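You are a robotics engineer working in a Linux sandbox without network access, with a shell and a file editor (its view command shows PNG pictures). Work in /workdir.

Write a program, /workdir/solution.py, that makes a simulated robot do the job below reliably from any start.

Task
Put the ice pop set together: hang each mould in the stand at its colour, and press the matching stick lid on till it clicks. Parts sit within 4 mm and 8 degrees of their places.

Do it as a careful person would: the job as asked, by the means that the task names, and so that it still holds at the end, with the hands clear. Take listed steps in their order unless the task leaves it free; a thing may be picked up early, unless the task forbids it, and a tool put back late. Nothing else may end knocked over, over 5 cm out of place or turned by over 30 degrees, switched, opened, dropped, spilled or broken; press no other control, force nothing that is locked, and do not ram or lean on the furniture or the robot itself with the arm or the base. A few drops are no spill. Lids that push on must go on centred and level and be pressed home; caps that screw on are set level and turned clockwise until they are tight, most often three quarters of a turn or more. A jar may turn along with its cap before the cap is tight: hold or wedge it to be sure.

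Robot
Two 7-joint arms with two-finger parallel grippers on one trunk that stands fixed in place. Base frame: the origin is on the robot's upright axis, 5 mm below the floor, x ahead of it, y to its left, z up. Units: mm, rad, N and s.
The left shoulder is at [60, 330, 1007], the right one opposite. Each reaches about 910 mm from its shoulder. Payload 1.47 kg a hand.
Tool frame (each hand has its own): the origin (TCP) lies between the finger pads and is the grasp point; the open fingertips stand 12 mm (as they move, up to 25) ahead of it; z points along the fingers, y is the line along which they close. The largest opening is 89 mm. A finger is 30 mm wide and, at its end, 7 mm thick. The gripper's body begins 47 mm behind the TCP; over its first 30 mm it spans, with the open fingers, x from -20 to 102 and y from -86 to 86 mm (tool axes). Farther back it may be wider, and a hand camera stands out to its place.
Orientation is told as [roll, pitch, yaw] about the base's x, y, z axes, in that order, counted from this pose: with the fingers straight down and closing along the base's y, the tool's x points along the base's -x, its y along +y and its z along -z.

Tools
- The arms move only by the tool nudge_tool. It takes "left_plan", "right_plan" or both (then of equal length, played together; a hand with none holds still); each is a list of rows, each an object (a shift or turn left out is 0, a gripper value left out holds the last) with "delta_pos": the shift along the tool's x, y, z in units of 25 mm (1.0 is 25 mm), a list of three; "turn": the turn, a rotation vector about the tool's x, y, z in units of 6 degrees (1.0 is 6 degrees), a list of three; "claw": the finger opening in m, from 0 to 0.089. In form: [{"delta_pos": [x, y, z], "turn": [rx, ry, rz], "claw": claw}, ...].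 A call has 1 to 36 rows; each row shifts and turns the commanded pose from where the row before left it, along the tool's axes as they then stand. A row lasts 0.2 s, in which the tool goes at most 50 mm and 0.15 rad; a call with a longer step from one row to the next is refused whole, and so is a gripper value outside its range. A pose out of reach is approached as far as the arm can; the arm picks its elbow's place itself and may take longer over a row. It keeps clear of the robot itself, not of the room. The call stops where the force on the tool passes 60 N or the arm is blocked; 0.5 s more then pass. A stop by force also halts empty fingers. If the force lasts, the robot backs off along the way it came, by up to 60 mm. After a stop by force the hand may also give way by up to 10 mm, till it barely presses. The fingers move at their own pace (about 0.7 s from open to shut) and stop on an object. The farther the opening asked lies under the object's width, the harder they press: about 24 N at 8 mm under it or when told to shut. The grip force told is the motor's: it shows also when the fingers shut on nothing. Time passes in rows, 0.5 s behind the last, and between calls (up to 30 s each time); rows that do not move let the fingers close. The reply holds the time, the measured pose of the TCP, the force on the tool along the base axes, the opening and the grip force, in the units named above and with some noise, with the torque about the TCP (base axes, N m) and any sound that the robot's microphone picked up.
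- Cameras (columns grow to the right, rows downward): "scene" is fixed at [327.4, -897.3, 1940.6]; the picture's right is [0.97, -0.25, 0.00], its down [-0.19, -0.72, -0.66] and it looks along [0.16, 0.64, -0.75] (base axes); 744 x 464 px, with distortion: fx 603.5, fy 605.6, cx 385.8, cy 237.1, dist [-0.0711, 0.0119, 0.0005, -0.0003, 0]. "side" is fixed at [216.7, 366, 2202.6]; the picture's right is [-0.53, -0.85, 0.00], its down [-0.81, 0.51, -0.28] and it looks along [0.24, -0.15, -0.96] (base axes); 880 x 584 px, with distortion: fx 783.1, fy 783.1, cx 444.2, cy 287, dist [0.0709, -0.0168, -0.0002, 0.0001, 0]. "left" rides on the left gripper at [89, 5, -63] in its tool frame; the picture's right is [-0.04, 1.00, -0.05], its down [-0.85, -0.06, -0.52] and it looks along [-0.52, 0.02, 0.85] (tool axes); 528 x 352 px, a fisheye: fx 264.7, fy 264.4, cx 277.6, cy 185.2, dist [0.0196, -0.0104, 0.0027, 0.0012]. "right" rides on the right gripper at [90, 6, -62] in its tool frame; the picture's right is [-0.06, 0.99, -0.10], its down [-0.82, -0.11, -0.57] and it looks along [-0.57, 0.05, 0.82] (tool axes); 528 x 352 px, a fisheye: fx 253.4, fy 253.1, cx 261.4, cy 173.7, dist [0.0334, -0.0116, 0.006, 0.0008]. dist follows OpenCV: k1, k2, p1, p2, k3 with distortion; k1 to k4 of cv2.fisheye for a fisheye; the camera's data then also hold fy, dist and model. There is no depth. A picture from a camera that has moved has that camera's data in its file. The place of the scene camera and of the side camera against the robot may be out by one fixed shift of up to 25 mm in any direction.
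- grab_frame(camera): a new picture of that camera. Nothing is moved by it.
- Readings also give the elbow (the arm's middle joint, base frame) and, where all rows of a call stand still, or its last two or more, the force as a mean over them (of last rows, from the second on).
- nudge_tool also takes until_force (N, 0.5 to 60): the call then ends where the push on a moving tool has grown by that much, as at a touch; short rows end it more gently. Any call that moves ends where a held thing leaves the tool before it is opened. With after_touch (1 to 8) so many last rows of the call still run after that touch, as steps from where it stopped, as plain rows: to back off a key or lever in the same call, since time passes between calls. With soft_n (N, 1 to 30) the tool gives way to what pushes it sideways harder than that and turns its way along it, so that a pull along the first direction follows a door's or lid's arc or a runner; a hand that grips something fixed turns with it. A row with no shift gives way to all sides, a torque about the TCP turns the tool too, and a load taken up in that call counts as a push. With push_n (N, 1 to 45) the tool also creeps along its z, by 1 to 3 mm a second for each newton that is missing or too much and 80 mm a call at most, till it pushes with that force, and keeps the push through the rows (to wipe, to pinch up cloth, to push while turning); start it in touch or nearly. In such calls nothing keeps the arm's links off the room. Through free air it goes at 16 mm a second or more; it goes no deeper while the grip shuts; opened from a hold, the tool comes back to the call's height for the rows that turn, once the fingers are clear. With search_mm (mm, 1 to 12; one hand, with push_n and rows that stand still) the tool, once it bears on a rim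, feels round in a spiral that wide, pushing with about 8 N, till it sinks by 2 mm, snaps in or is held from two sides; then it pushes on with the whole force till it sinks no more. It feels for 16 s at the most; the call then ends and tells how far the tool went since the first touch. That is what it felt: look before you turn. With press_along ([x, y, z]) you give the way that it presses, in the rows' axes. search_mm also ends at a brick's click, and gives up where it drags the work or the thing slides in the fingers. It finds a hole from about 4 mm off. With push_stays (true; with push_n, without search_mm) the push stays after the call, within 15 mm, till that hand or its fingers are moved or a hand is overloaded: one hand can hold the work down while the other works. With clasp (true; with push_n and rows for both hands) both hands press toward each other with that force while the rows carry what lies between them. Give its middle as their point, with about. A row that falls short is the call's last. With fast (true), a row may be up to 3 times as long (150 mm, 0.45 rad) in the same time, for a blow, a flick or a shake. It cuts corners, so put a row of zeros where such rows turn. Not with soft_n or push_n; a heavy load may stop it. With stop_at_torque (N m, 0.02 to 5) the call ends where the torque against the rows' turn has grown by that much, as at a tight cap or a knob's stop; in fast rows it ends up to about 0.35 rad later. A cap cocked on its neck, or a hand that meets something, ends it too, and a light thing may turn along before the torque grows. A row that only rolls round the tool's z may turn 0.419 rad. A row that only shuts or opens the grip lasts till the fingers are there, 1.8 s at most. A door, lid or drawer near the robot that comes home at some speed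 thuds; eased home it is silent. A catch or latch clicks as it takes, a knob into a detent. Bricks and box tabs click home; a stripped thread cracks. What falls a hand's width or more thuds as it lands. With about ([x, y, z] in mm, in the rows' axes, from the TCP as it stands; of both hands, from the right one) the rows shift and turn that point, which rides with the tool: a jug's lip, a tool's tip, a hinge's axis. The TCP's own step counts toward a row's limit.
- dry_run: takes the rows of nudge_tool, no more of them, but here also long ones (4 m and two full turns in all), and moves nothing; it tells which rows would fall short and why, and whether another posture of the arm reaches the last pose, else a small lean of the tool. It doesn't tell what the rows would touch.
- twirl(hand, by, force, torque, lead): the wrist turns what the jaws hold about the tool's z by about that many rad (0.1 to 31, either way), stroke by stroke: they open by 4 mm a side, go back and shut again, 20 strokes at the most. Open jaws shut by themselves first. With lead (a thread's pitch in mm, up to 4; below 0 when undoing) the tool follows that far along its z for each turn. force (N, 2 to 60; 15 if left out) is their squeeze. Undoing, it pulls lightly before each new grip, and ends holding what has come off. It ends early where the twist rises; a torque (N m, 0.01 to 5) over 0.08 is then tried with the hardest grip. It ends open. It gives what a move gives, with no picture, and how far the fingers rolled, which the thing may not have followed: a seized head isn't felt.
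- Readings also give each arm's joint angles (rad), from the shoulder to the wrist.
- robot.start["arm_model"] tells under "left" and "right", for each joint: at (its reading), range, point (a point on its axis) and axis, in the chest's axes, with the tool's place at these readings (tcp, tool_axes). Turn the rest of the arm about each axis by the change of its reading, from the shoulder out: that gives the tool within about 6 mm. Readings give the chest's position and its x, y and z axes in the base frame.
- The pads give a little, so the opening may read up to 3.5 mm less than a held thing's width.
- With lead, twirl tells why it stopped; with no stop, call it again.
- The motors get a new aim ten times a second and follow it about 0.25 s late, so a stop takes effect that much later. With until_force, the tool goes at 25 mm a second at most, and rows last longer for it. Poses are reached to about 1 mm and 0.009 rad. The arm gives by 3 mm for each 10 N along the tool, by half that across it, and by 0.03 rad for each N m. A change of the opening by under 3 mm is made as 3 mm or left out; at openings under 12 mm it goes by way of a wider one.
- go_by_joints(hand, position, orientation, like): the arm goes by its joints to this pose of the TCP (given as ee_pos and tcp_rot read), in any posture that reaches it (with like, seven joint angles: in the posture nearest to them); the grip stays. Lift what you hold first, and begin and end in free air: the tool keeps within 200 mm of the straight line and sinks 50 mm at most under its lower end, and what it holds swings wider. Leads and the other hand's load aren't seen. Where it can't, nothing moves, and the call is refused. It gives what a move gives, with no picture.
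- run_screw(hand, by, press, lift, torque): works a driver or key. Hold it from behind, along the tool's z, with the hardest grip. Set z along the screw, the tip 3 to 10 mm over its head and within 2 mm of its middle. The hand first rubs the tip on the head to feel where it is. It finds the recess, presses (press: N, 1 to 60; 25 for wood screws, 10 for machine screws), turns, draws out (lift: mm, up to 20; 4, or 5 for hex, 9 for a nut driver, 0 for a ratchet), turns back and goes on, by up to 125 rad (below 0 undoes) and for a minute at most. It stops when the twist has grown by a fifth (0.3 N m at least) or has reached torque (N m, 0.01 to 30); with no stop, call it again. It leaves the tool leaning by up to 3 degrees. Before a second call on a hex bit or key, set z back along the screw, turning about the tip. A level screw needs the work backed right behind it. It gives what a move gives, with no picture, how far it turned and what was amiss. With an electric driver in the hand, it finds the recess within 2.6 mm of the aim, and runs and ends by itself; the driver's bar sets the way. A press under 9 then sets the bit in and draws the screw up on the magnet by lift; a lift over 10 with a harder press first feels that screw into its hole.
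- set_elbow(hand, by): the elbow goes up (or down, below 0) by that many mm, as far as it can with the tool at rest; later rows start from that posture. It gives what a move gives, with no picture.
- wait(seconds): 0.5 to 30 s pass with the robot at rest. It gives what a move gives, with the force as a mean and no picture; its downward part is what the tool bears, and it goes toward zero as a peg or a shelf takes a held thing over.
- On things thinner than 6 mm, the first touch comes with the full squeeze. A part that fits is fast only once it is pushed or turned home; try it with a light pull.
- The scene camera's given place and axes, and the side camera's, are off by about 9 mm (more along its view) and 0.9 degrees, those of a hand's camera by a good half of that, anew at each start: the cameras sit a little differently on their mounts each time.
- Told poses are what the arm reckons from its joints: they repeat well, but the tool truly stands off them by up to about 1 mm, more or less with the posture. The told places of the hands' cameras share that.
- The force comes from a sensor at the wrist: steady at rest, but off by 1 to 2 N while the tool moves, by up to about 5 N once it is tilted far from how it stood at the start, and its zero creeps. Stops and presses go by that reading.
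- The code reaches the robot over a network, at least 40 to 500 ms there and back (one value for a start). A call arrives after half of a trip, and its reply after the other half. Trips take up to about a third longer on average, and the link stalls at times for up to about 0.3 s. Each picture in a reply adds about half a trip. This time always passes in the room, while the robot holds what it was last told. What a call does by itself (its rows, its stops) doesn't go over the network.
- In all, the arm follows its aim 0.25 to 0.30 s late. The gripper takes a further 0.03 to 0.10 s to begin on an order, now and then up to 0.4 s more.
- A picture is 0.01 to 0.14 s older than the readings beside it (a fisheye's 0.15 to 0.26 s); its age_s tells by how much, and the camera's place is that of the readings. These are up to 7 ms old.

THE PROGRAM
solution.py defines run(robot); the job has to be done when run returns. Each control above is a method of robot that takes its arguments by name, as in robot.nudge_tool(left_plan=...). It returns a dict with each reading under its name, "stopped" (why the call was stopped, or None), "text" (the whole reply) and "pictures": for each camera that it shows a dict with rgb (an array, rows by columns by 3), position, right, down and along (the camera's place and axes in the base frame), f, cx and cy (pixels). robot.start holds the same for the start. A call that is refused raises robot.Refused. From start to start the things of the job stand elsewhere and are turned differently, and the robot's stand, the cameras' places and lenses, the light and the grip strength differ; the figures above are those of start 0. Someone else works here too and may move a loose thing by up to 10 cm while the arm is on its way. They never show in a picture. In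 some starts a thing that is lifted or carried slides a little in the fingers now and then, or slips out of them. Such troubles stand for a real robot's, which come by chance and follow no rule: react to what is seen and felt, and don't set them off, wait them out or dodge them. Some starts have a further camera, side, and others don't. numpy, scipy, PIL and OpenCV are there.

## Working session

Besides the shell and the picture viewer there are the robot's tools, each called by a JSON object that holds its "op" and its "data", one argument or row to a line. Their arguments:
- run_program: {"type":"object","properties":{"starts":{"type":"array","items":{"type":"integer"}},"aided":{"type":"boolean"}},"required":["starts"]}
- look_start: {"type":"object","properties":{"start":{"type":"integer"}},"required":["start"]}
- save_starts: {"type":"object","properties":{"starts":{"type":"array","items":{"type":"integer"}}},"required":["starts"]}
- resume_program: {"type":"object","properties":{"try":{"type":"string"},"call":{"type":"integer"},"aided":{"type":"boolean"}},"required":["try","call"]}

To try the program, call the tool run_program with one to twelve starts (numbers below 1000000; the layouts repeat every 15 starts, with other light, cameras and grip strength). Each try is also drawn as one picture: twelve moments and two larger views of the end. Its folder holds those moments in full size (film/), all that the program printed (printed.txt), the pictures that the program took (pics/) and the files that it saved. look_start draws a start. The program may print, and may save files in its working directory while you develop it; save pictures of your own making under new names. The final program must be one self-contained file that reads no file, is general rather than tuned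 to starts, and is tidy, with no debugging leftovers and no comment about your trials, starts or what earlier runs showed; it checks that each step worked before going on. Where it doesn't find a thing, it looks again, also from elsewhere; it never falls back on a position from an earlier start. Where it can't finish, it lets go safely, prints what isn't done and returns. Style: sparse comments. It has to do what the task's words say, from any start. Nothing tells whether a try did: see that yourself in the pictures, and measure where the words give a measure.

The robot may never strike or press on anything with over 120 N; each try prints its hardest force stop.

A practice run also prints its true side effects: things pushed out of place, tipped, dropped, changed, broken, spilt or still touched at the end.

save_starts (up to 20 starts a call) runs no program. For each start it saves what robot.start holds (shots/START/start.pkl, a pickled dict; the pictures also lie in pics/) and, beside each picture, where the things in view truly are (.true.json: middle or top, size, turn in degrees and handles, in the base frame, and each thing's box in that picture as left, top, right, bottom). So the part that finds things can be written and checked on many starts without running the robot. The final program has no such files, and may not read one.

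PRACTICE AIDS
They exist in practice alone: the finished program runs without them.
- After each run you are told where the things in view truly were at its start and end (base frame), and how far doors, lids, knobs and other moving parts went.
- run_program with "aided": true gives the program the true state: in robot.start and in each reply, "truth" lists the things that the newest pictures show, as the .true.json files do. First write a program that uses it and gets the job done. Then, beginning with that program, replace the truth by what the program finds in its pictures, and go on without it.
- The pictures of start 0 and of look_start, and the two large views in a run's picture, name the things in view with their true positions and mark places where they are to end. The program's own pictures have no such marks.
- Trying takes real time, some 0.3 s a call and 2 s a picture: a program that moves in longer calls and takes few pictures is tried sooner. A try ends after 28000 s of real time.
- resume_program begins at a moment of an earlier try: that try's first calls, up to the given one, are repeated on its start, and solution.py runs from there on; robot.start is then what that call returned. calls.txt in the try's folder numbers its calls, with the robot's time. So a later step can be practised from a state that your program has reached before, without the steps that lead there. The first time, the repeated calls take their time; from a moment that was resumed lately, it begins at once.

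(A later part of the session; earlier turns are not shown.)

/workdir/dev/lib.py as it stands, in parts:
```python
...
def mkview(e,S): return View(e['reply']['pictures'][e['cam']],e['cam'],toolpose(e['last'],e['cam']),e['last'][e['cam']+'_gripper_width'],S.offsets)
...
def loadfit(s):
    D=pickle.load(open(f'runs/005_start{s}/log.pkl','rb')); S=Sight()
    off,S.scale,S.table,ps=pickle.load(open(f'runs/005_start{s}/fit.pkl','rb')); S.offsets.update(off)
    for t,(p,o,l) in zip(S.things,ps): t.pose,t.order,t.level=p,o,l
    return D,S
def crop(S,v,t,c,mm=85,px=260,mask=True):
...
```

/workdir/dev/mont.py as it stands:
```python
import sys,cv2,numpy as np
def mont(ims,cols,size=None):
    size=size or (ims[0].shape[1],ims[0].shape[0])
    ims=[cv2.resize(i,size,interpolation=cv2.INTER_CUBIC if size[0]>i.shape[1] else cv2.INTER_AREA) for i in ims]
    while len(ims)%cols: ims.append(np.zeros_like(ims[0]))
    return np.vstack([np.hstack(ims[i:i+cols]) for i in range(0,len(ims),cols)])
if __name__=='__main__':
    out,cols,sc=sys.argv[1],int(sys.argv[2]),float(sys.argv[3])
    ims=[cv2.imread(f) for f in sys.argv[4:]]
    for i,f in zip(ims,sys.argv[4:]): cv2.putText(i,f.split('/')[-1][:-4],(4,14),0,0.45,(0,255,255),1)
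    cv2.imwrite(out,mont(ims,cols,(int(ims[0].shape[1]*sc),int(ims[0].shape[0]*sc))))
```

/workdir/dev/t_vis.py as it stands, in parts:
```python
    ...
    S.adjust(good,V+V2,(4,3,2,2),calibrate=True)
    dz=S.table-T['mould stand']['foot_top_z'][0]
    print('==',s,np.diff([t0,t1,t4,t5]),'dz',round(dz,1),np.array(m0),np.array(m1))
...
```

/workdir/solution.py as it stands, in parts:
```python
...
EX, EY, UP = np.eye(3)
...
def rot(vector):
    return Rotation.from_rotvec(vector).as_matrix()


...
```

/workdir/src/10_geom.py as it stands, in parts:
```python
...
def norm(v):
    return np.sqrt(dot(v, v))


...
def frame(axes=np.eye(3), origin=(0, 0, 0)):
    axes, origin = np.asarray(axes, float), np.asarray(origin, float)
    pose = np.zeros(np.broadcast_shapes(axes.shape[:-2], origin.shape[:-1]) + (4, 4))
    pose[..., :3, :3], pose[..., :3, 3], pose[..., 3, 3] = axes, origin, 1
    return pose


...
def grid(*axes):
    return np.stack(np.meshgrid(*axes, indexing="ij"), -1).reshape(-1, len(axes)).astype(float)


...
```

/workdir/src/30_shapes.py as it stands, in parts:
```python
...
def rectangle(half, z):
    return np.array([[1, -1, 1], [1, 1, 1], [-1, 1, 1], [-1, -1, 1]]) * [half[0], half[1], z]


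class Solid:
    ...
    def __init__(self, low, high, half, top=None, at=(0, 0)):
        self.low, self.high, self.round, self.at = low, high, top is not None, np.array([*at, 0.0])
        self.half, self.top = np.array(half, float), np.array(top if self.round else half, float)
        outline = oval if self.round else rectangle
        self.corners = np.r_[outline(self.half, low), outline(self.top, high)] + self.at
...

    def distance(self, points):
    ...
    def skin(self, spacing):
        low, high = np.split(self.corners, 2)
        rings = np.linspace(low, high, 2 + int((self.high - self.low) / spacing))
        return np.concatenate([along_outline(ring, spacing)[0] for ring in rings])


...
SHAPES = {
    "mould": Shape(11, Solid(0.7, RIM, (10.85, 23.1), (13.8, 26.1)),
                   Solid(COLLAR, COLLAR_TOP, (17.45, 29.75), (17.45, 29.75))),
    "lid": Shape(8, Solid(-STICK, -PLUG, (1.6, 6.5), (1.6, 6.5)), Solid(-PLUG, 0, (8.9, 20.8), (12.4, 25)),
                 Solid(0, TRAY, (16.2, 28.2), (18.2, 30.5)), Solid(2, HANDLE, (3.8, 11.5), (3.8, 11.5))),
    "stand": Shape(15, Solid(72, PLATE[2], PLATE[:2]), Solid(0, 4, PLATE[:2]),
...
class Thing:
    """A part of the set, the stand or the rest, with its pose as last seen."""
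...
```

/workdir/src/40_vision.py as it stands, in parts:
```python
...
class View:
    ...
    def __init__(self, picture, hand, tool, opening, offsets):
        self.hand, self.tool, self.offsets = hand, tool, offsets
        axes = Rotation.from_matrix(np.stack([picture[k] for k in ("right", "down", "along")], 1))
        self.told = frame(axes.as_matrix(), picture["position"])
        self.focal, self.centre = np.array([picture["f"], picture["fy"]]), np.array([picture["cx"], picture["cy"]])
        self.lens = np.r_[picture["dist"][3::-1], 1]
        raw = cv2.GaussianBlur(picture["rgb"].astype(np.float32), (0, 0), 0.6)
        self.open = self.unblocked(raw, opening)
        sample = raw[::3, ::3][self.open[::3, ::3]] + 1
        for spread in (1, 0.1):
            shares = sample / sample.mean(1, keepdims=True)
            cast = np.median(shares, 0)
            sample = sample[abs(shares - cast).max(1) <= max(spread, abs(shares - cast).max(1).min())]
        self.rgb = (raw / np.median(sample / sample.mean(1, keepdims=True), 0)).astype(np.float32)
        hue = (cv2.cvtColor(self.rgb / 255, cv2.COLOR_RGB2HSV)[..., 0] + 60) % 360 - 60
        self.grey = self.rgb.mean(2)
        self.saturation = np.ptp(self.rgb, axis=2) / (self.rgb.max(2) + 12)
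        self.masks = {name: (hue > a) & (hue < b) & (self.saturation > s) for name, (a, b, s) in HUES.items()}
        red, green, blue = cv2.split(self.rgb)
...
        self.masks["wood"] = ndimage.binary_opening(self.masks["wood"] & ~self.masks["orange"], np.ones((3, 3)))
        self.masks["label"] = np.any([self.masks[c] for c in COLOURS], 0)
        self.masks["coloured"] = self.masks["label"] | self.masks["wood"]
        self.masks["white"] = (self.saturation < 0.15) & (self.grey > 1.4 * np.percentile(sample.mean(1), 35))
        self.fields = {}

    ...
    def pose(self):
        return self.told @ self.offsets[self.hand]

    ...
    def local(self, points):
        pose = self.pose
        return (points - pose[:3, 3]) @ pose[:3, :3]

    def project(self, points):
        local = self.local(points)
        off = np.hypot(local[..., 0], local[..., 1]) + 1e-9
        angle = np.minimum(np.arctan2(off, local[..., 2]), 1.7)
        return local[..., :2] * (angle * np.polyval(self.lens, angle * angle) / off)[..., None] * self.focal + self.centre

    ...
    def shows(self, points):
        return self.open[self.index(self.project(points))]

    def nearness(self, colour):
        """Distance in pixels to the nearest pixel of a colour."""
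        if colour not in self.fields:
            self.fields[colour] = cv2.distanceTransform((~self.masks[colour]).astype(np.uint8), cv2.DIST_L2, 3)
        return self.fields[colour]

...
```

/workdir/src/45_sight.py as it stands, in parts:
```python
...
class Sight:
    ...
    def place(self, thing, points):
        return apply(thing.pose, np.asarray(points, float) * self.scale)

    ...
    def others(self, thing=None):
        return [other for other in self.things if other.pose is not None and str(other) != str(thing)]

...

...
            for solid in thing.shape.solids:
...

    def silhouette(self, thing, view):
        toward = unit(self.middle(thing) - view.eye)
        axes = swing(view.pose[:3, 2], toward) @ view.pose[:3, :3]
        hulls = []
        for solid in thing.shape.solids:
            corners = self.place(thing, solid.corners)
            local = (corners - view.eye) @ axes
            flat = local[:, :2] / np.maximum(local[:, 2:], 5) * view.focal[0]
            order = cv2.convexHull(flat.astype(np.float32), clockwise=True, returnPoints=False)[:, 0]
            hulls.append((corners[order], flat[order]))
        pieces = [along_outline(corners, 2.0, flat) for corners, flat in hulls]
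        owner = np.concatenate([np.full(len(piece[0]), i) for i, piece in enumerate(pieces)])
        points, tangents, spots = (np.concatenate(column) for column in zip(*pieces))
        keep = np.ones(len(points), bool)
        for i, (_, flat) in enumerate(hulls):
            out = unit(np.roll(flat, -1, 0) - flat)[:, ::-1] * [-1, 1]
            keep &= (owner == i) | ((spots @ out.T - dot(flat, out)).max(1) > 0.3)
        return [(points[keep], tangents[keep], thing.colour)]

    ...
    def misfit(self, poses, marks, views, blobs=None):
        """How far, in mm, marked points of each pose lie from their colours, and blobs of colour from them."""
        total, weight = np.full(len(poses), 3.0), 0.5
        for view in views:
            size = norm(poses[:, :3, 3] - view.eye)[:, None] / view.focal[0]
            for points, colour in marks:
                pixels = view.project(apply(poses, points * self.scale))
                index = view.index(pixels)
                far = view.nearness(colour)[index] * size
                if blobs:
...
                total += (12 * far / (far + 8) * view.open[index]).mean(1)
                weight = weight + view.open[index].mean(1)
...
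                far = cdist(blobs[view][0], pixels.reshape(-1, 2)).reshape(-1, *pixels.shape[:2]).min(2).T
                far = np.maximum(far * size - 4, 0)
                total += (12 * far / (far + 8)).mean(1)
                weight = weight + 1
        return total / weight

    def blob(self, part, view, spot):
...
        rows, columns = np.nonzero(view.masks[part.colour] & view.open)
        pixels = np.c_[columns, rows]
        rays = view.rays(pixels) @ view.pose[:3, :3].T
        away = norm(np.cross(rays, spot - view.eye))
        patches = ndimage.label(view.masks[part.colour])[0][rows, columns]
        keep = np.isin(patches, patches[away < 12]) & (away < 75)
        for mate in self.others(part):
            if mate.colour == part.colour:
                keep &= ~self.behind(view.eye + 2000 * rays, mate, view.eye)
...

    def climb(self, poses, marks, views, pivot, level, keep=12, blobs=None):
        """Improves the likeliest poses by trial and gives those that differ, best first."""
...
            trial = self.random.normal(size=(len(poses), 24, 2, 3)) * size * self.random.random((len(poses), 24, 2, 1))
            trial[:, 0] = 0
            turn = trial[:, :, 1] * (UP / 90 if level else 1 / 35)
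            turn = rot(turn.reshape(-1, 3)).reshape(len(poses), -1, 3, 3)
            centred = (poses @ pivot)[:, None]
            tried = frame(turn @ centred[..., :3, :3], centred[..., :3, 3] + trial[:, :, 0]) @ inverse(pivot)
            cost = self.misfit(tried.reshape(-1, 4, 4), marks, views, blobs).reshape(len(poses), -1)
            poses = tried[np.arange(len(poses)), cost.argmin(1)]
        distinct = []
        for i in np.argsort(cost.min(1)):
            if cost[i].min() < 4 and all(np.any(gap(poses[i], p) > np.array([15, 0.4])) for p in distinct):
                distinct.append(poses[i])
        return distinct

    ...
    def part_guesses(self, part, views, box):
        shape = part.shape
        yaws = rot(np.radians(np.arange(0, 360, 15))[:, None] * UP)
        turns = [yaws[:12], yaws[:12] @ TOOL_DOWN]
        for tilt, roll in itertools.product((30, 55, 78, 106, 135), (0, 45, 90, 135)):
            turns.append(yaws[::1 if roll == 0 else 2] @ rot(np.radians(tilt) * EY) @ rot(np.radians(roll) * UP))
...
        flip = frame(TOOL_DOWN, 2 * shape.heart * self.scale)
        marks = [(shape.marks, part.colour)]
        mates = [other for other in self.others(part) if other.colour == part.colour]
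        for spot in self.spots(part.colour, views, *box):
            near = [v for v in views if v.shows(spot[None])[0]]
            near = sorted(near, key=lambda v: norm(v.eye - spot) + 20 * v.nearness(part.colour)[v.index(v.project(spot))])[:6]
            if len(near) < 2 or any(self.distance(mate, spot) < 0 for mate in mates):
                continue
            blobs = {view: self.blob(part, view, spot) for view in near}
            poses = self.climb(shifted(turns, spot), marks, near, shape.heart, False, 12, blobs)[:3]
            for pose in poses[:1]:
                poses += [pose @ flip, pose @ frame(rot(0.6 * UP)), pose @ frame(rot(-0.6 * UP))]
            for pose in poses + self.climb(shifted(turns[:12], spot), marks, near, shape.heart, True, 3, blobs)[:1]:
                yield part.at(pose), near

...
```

View /workdir/view/a.png

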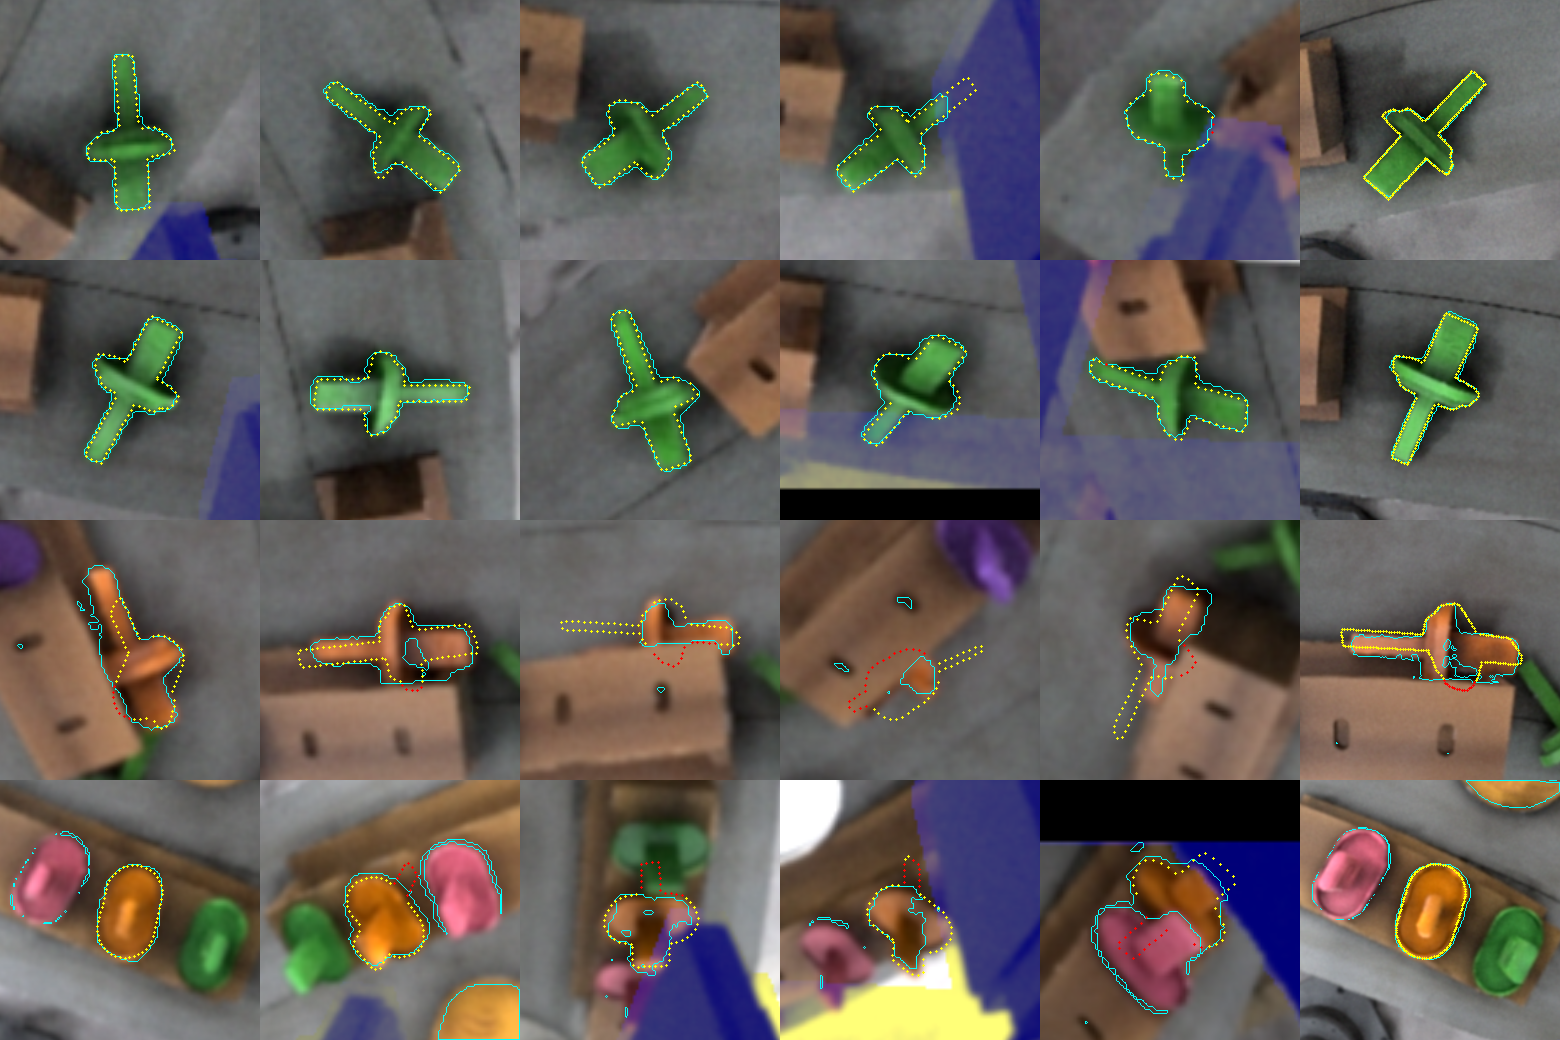

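```bash
cd /workdir && python3 - <<'E'
p='src/40_vision.py'; s=open(p).read()
s=s.replace('''        self.masks["orange"] |= (hue > 3) & (hue < 39) & ((red > 2.6 * blue + 4) | (red > 1.42 * green + 5))
''','''        shiny = ndimage.binary_opening((hue > 10) & (red > 1.42 * green + 5), np.ones((3, 3)))
        self.masks["orange"] |= (hue > 3) & (hue < 39) & ((red > 2.6 * blue + 4) | shiny)
''')
open(p,'w').write(s)
p='src/45_sight.py'; s=open(p).read()
s=s.replace('''                far = view.nearness(colour)[index] * size
                total +=''','''                far = view.nearness(colour)[index] * size
                if blobs:
                    far = np.where(blobs[view][1][index], np.minimum(far, 2), far)
                total +=''')
s=s.replace('''            if blobs and len(blobs[view]):
                far = cdist(blobs[view], pixels''','''            if blobs and len(blobs[view][0]):
                far = cdist(blobs[view][0], pixels''')
s=s.replace('''        """Some pixels of the patch of colour that a spot lies in."""''','''        """Some pixels of the patch of colour that a spot lies in, and where other things may hide it."""''')
s=s.replace('''        return pixels[keep][::1 + keep.sum() // 40]
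''','''        return pixels[keep][::1 + keep.sum() // 40], self.covered(self.others(part), view)
''')
s=s.replace('''    def silhouette(self, thing, view):''','''    def covered(self, things, view):
        mask = np.zeros(view.open.shape, np.uint8)
        for thing in things:
            for solid in thing.shape.solids:
                points = self.place(thing, solid.wire)
                if view.local(points)[:, 2].min() > 0:
                    cv2.fillConvexPoly(mask, cv2.convexHull(np.rint(view.project(points)).astype(np.int32)), 1)
        return mask > 0

    def silhouette(self, thing, view):''')
s=s.replace('''        poses = poses[np.argsort(self.misfit(poses, marks, views, blobs))[:keep]]
        pivot = frame(origin=pivot * self.scale)
        for size in (7, 6, 5, 4, 3, 2.5, 2, 1.5):
''','''        cost, pivot = self.misfit(poses, marks, views, blobs)[:, None], frame(origin=pivot * self.scale)
        for size in (8, 7, 5, 4, 3, 2.5, 2, 1.5):
            poses = poses[np.argsort(cost.min(1))[:int(np.ceil(keep * size / 5))]]
''')
s=s.replace('''        turns = frame(np.concatenate(turns)) @ frame(origin=-shape.heart * self.scale)
''','''        turns = frame(np.concatenate(turns)) @ frame(origin=-(shape.heart + 7 * UP) * self.scale)
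''')
open(p,'w').write(s)
p='src/30_shapes.py'; s=open(p).read()
s=s.replace('''outline(self.top, high)] + self.at
''','''outline(self.top, high)] + self.at
        self.wire = np.r_[self.corners, self.skin(40)]
''')
open(p,'w').write(s)
E
export OMP_NUM_THREADS=1 OPENBLAS_NUM_THREADS=1; (python3 dev/t_vis.py 106 107 108 109 110 111 > /tmp/a.txt 2>&1 &  python3 dev/t_vis.py 105 112 113 116 118 119 > /tmp/b.txt 2>&1; wait); cat /tmp/a.txt /tmp/b.txt | cut -c1-150; python3 -c "
exec(open('/workdir/dev/lib.py').read())
print([SHAPES[k].heart for k in SHAPES],[len(SHAPES[k].skin) for k in SHAPES])"
```

```text
== 106 [ 0.66 21.44  0.78] dz 0.6 [0.9  0.71 0.76 0.88 0.78 0.94 0.73 0.73 0.89 0.93] [0.9  0.89 0.78 0.88 0.78 0.94 0.73 0.85 0.86 0.93]
== 107 [ 0.58 18.18  0.75] dz 0.2 [0.96 0.82 0.92 0.93 0.94 0.93 0.66 0.9  0.91 0.86] [0.96 0.95 0.92 0.93 0.94 0.94 0.73 0.9  0.86 0.84]
   orange lid 0.66 0.66 [-2.15 -0.67  3.93  0.16  0.91]
== 108 [ 0.55 19.95  0.68] dz 2.0 [0.96 0.98 0.87 0.93 0.83 0.89 0.79 0.94 0.9  0.91] [0.96 0.98 0.88 0.93 0.84 0.89 0.87 0.93 0.89 0.92]
   green lid 0.9 0.9 [ 0.23  0.52  0.53 73.47  0.88]
== 109 [ 0.5  18.65  0.77] dz -0.9 [0.93 0.86 0.92 0.9  0.96 0.93 0.77 0.93 0.93 0.92] [0.93 0.94 0.93 0.9  0.96 0.93 0.76 0.91 0.91 0.92]
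== 110 [ 0.49 20.53  0.66] dz -0.2 [0.87 0.81 0.81 0.94 0.86 0.92 0.72 0.88 0.86 0.85] [0.87 0.87 0.82 0.94 0.87 0.91 0.71 0.87 0.86 0.86]
== 111 [ 0.49 21.7   0.75] dz 1.3 [0.95 0.71 0.88 0.91 0.95 0.93 0.78 0.92 0.88 0.91] [0.95 0.84 0.88 0.9  0.96 0.94 0.78 0.92 0.88 0.93]
== 105 [ 0.61 23.06  0.8 ] dz 0.4 [0.93 0.75 0.9  0.91 0.96 0.81 0.8  0.94 0.91 0.92] [0.93 0.9  0.89 0.91 0.96 0.81 0.76 0.92 0.91 0.9 ]
== 112 [ 0.59 22.9   0.81] dz 2.0 [0.93 0.69 0.91 0.93 0.96 0.95 0.76 0.92 0.81 0.81] [0.93 0.85 0.91 0.93 0.95 0.95 0.7  0.93 0.81 0.79]
== 113 [ 0.54 21.76  0.81] dz 0.7 [0.85 0.78 0.66 0.91 0.86 0.95 0.8  0.89 0.91 0.9 ] [0.85 0.91 0.65 0.9  0.85 0.95 0.78 0.9  0.92 0.89]
   orange mould 0.66 0.72 [-0.34 -0.56 -0.29  2.61  0.03]
== 116 [ 0.51 20.68  0.79] dz 0.2 [0.92 0.74 0.9  0.95 0.91 0.96 0.7  0.92 0.87 0.84] [0.91 0.88 0.9  0.95 0.91 0.96 0.71 0.91 0.89 0.83]
== 118 [ 0.52 22.41  0.82] dz 2.8 [0.9  0.75 0.93 0.93 0.92 0.96 0.7  0.93 0.85 0.9 ] [0.97 0.9  0.95 0.94 0.93 0.96 0.66 0.91 0.86 0.91]
== 119 [ 0.5  19.63  0.78] dz -0.8 [0.93 0.9  0.87 0.93 0.94 0.94 0.87 0.9  0.84 0.91] [0.93 0.94 0.86 0.93 0.94 0.94 0.86 0.92 0.87 0.93]
[array([-0.  ,  0.  , 46.53]), array([ 0.  , -0.  ,  1.45]), array([-0.  , -0.  , 40.77]), array([-0.  ,  0.  , 31.64])] [127, 140, 423, 254]
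```

```bash
cd /workdir && cat > src/50_room.py <<'E'
# ---------------------------------------------------------------- what else stands on the table

class Clutter:
    """Space above the table that no picture shows to be empty."""

    CELL = 10

    def __init__(self, sight, views):
        self.corner = np.array([330, -850, sight.table + 15])
        xs, ys, zs = (c + self.CELL * np.arange(n) for c, n in zip(self.corner, (85, 171, 36)))
        floor, cells = grid(xs, ys, [sight.table]), grid(xs, ys, zs)
        bare, looked = np.zeros((2, len(floor)))
        empty, filled = np.zeros((2, len(cells)))
        for view in views:
            known = ndimage.maximum_filter(sight.covered(sight.others(), view), 9)
            plain = self.plain(view, sight, known)
            index = view.index(view.project(floor))
            bare += ((plain | known) & view.open)[index]
            looked += view.open[index]
            index, near = view.index(view.project(cells)), norm(cells - view.eye) < 800
            empty += (plain & view.open & ~known)[index] * near
            filled += (~plain & view.open & ~known)[index] * near
        top = ndimage.binary_opening(((bare > 0.75 * looked) & (bare > 2)).reshape(len(xs), -1), iterations=3)
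        table = np.zeros(top.shape, np.uint8)
        cv2.fillConvexPoly(table, cv2.convexHull(np.argwhere(top)[:, ::-1].astype(np.int32)), 1)
        solid = ((filled > 2) & (empty < 0.15 * filled)).reshape(*top.shape, -1) & (table > 0)[..., None]
        pieces = ndimage.label(ndimage.binary_opening(solid, np.ones((2, 2, 2))))[0]
        solid = np.isin(pieces, pieces[:, :, :5]) & (pieces > 0)
        solid[0, 0, 0] = True
        self.field = self.CELL * (ndimage.distance_transform_edt(~solid) - ndimage.distance_transform_edt(solid))

    @staticmethod
    def plain(view, sight, known):
        """Pixels that look like the bare table."""
        light = np.log(view.grey + 10)
        calm = ndimage.maximum_filter(light, 5) - ndimage.minimum_filter(light, 5) < 0.3
        grey = (view.saturation < 0.17) & calm & view.open & ~known
        beside = grey & ndimage.maximum_filter(known, 41)
        usual = np.median(light[beside]) if beside.sum() > 500 else np.percentile(light[view.open], 35)
        for reach in (0.45, 0.3, 0.25):
            weight = (grey & (abs(light - usual) < reach)).astype(np.float32)
            usual = (cv2.blur(light * weight, (101, 101)) + 0.01 * usual) / (cv2.blur(weight, (101, 101)) + 0.01)
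        odd = (view.saturation > 0.2) | (light > usual + 0.25) | (light < usual - 0.6)
        odd = ndimage.binary_opening(odd, np.ones((2, 2))) | ndimage.binary_opening(~calm & ~known, np.ones((6, 6)))
        odd = cv2.morphologyEx(odd.astype(np.uint8), cv2.MORPH_CLOSE, np.ones((13, 13), np.uint8))
        return ndimage.maximum_filter(odd, 3) == 0

    def distance(self, points):
        at = (points - self.corner) / self.CELL
        inside = np.clip(at, 0, np.array(self.field.shape) - 1)
        return ndimage.map_coordinates(self.field, np.moveaxis(inside, -1, 0), order=1) + self.CELL * norm(at - inside)


E
cat > dev/t_room.py <<'E'
exec(open('/workdir/dev/lib.py').read())
ims=[]
for s in (105,106,107,108,109,110,111,112,113,116,118,119):
    D,S=loadfit(s); V=[mkview(e,S) for e in D['log'] if e['tag']=='survey']
    t0=time.time(); C=Clutter(S,V); t1=time.time()-t0
    H=((C.field<0)*(np.arange(36)*10+15)).max(2)
    k=3; im=cv2.applyColorMap((H*0.68).astype(np.uint8),cv2.COLORMAP_JET); im[H==0]=40; im=cv2.resize(im[::-1,::-1],None,fx=k,fy=k,interpolation=0)
    px=lambda p:(int((170.5-(p[1]+850)/10)*k),int((84.5-(p[0]-330)/10)*k))
    out=[]
    for n,t in D['truth'].items():
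        c=np.array(t['centre']); R=rot(np.radians(t['yaw'])*UP); P=c+rectangle(np.array(t['size'])/2,0)@R.T
        own=any(w in n for w in('mould','lid'))
        cv2.polylines(im,[np.array([px(p) for p in P])],True,(150,150,150) if own else (255,255,255))
        if not own:
            h=t['foot_top_z'][1]-S.table; cv2.putText(im,str(int(h)),px(c+[0,-50,0]),0,0.4,(255,255,255))
            out.append(f"{n[:12]}:{int(C.distance(np.r_[c[:2],t['foot_top_z'][1]][None])[0])}")
    cv2.putText(im,str(s),(5,15),0,0.5,(255,255,255)); ims.append(im)
    print(s,round(t1,1),out,[(round((l.pose[2,3]-S.table)/S.scale,1),round(np.degrees(np.arccos(l.pose[2,2])),1)) for l in S.lids.values() if l.pose[2,2]>.9])
cv2.imwrite('view/a.png',mont(ims,3))
E
python3 dev/t_room.py | sed 's/np.float64//g'
```

```text
105 0.7 ['pickled chil:-19', 'mate tea box:-25', 'leaflet:32'] [((73.8), (0.2)), ((72.7), (0.2)), ((73.0), (1.0))]
106 0.6 ['dish soap bo:86', 'leaflet:31', 'cornmeal box:-18'] [((71.6), (0.9)), ((73.3), (0.5))]
107 0.6 ['pepper seedl:-20', 'mate tea box:-31', 'leaflet:97', 'cornmeal box:-17'] [((77.0), (0.9)), ((73.0), (0.8)), ((73.9), (0.4))]
108 0.6 ['leaflet:0', 'pickled chil:-23'] []
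109 0.7 ['leaflet:2'] [((73.5), (0.6))]
110 0.6 ['peach tin:17', 'leaflet:196'] [((75.5), (0.8)), ((73.0), (1.4)), ((72.9), (0.8))]
111 0.7 ['plastic beak:-29', 'peach tin:1', 'leaflet:20'] [((73.1), (0.9)), ((72.6), (0.6)), ((73.2), (1.4))]
112 0.6 ['dish soap bo:35', 'cashew soda :58', 'leaflet:116'] [((73.1), (0.7)), ((73.7), (0.7))]
113 0.6 ['returnable b:-11', 'leaflet:148'] [((72.9), (1.1)), ((73.5), (0.8))]
116 0.6 ['pepper seedl:-6', 'leaflet:143', 'cashew soda :-17'] [((71.9), (0.5)), ((73.0), (0.5)), ((73.8), (0.1))]
118 0.6 ['dish soap bo:-15', 'pepper seedl:-12', 'leaflet:7', 'black scrap :-63'] [((73.8), (0.9)), ((72.4), (0.9)), ((73.3), (0.9))]
119 0.6 ['leaflet:32', 'long-life mi:-34'] [((73.3), (0.5))]
```

View /workdir/view/a.png

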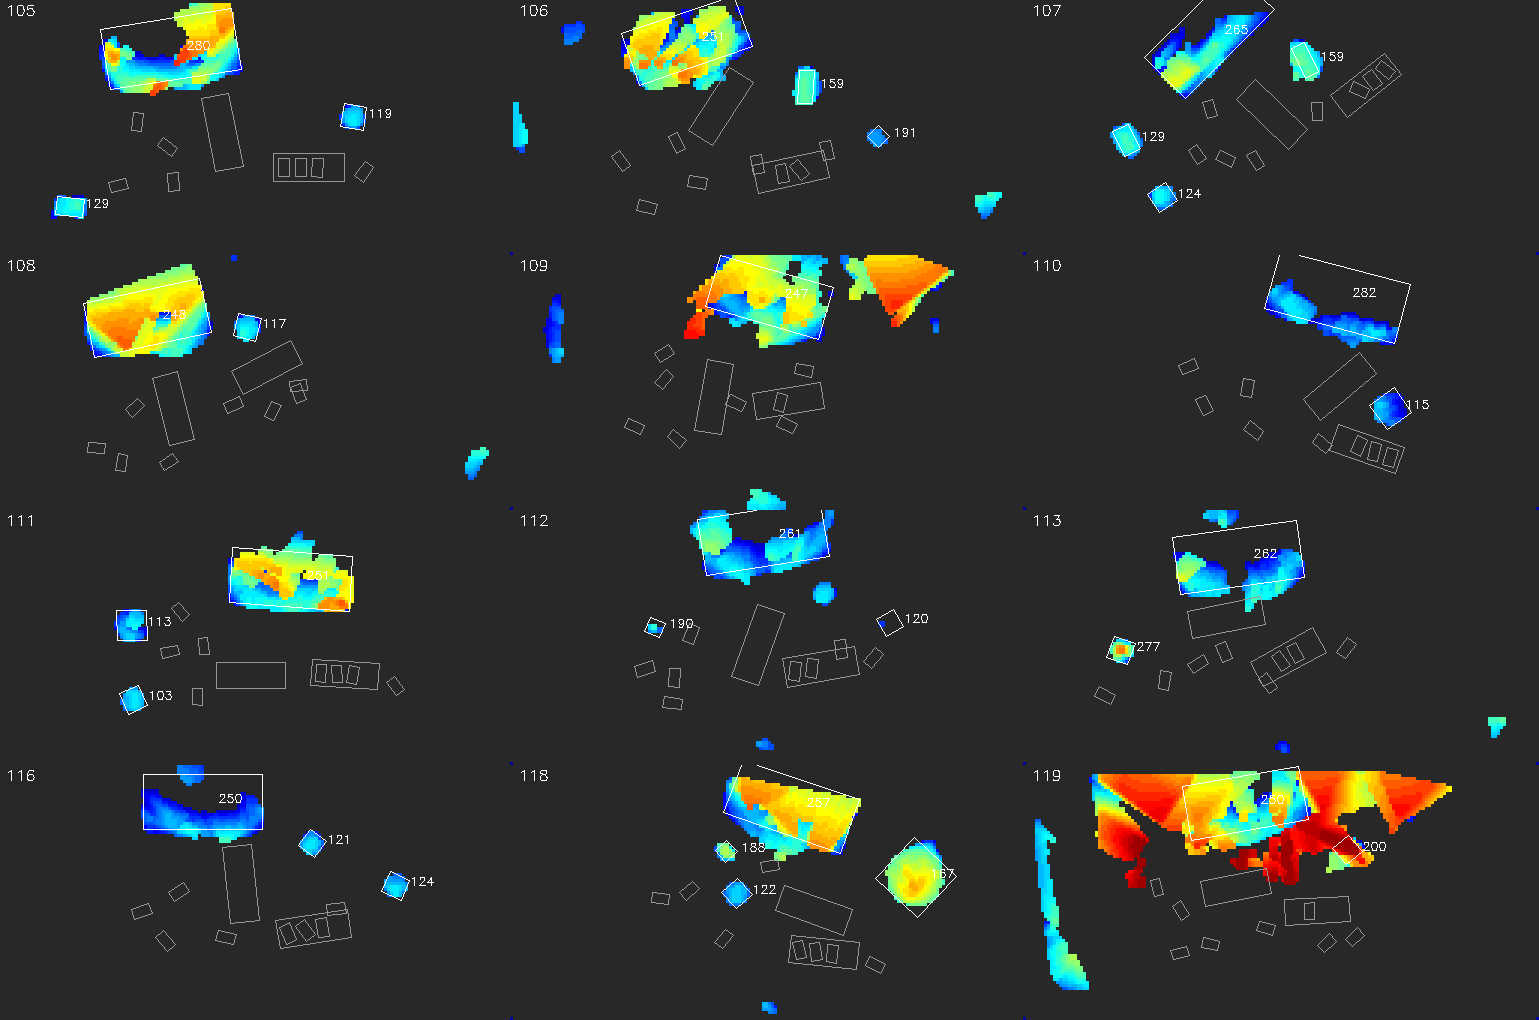

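```bash
cd /workdir && cat > dev/t.py <<'E'
exec(open('/workdir/dev/lib.py').read())
ims=[]
for s,key in ((106,'dish'),(112,'cashew'),(112,'dish'),(110,'peach'),(110,'leaflet')):
    D,S=loadfit(s); n=[n for n in D['truth'] if key in n][0]; cen=np.array(D['truth'][n]['centre'])
    V=[mkview(e,S) for e in D['log'] if e['tag']=='survey']; V=[v for v in V if v.shows(cen[None])[0] and norm(v.eye-cen)<800]; V.sort(key=lambda v:norm(v.eye-cen))
    for v in (V*7)[:7]:
        known = ndimage.maximum_filter(S.covered(S.others(), v), 9)
        v.masks['wood']=~Clutter.plain(v,S,known)
        ims.append(crop(S,v,Thing('rest','wood'),cen,mm=280 if key=='leaflet' else 130,px=200))
cv2.imwrite('view/a.png',mont(ims,7))
E
python3 dev/t.py
```

```text
(no output)
```

View /workdir/view/a.png

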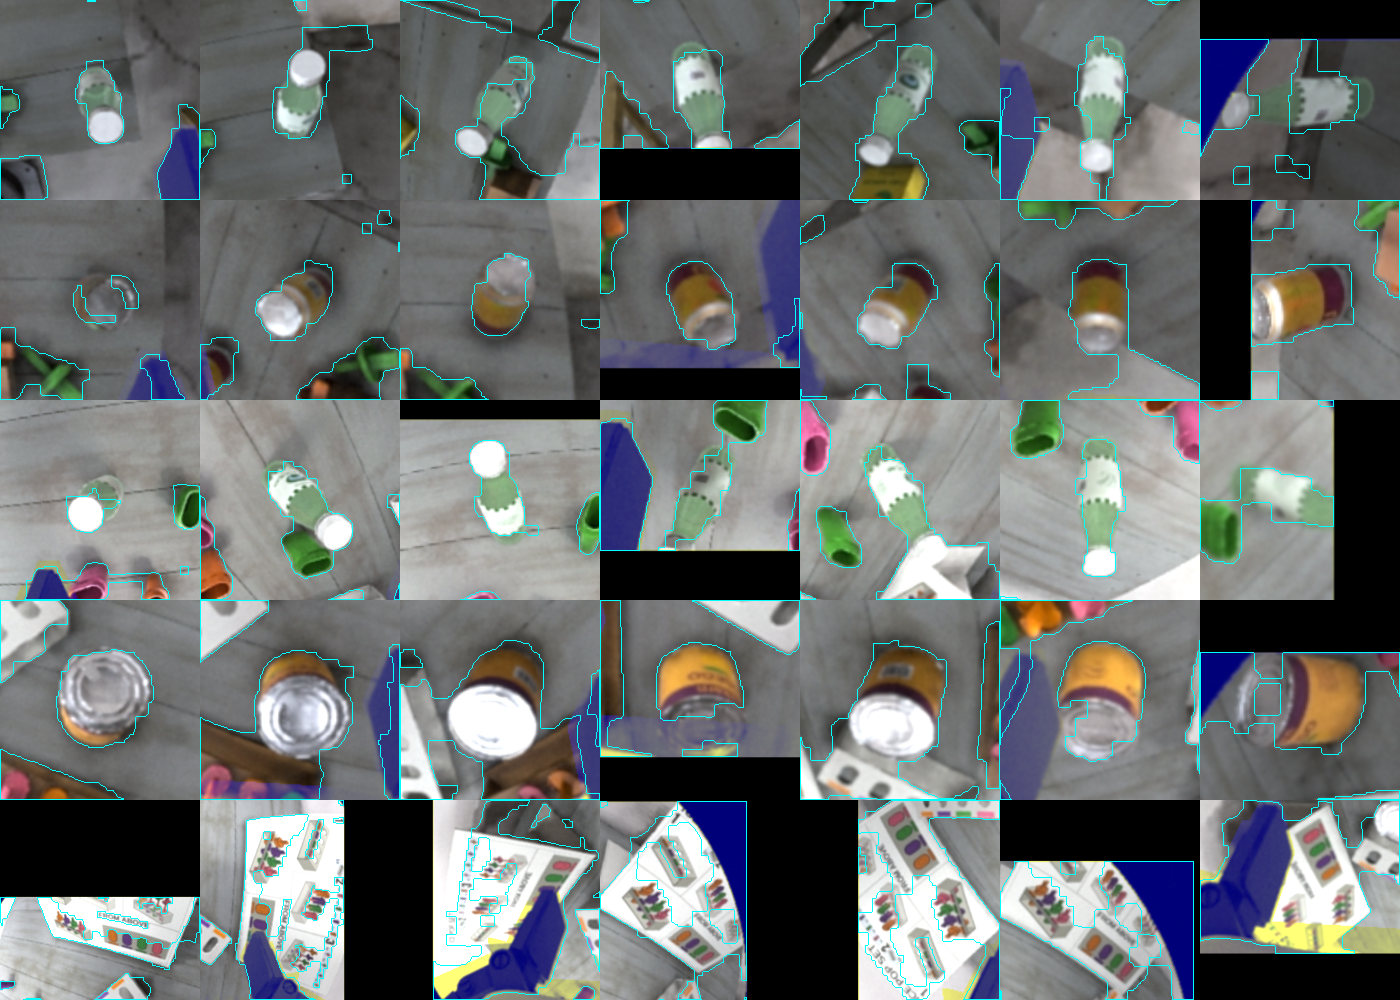

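```bash
cd /workdir && python3 - <<'E'
p='src/50_room.py'; s=open(p).read()
s=s.replace("(empty < 0.15 * filled)","(empty < 0.34 * filled - 0.4)")
s=s.replace('''        pieces = ndimage.label(ndimage.binary_opening(solid, np.ones((2, 2, 2))))[0]
        solid = np.isin(pieces, pieces[:, :, :5]) & (pieces > 0)
''','''        solid = ndimage.binary_opening(solid, np.ones((2, 2, 2)))
        solid &= ndimage.maximum_filter(solid[:, :, :8].any(2), 5)[..., None]
        pieces = ndimage.label(ndimage.maximum_filter(solid, (1, 1, 3)))[0]
        solid = np.isin(pieces, pieces[:, :, :8]) & (pieces > 0)
        solid = np.cumsum(solid[:, :, ::-1], 2)[:, :, ::-1] > 0
''')
s=s.replace("(0.45, 0.3, 0.25)","(0.25, 0.25, 0.2, 0.2)")
open(p,'w').write(s)
E
python3 dev/t_room.py | sed 's/np.float64//g' | cut -d']' -f1; python3 -c "
import cv2; im=cv2.imread('/workdir/view/a.png'); cv2.imwrite('/workdir/view/a.png',cv2.resize(im,None,fx=.7,fy=.7,interpolation=cv2.INTER_AREA))"
```

```text
105 0.7 ['pickled chil:-27', 'mate tea box:3', 'leaflet:28'
106 0.6 ['dish soap bo:-16', 'leaflet:27', 'cornmeal box:-28'
107 0.7 ['pepper seedl:-23', 'mate tea box:-35', 'leaflet:13', 'cornmeal box:-26'
108 0.7 ['leaflet:-15', 'pickled chil:-31'
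109 0.7 ['leaflet:-63'
110 0.7 ['peach tin:-23', 'leaflet:107'
111 0.6 ['plastic beak:-36', 'peach tin:-33', 'leaflet:-1'
112 0.7 ['dish soap bo:-16', 'cashew soda :-20', 'leaflet:-30'
113 0.7 ['returnable b:-13', 'leaflet:-5'
116 0.7 ['pepper seedl:-13', 'leaflet:-10', 'cashew soda :-23'
118 0.7 ['dish soap bo:-23', 'pepper seedl:-21', 'leaflet:-7', 'black scrap :-71'
119 0.7 ['leaflet:17', 'long-life mi:-48'
```

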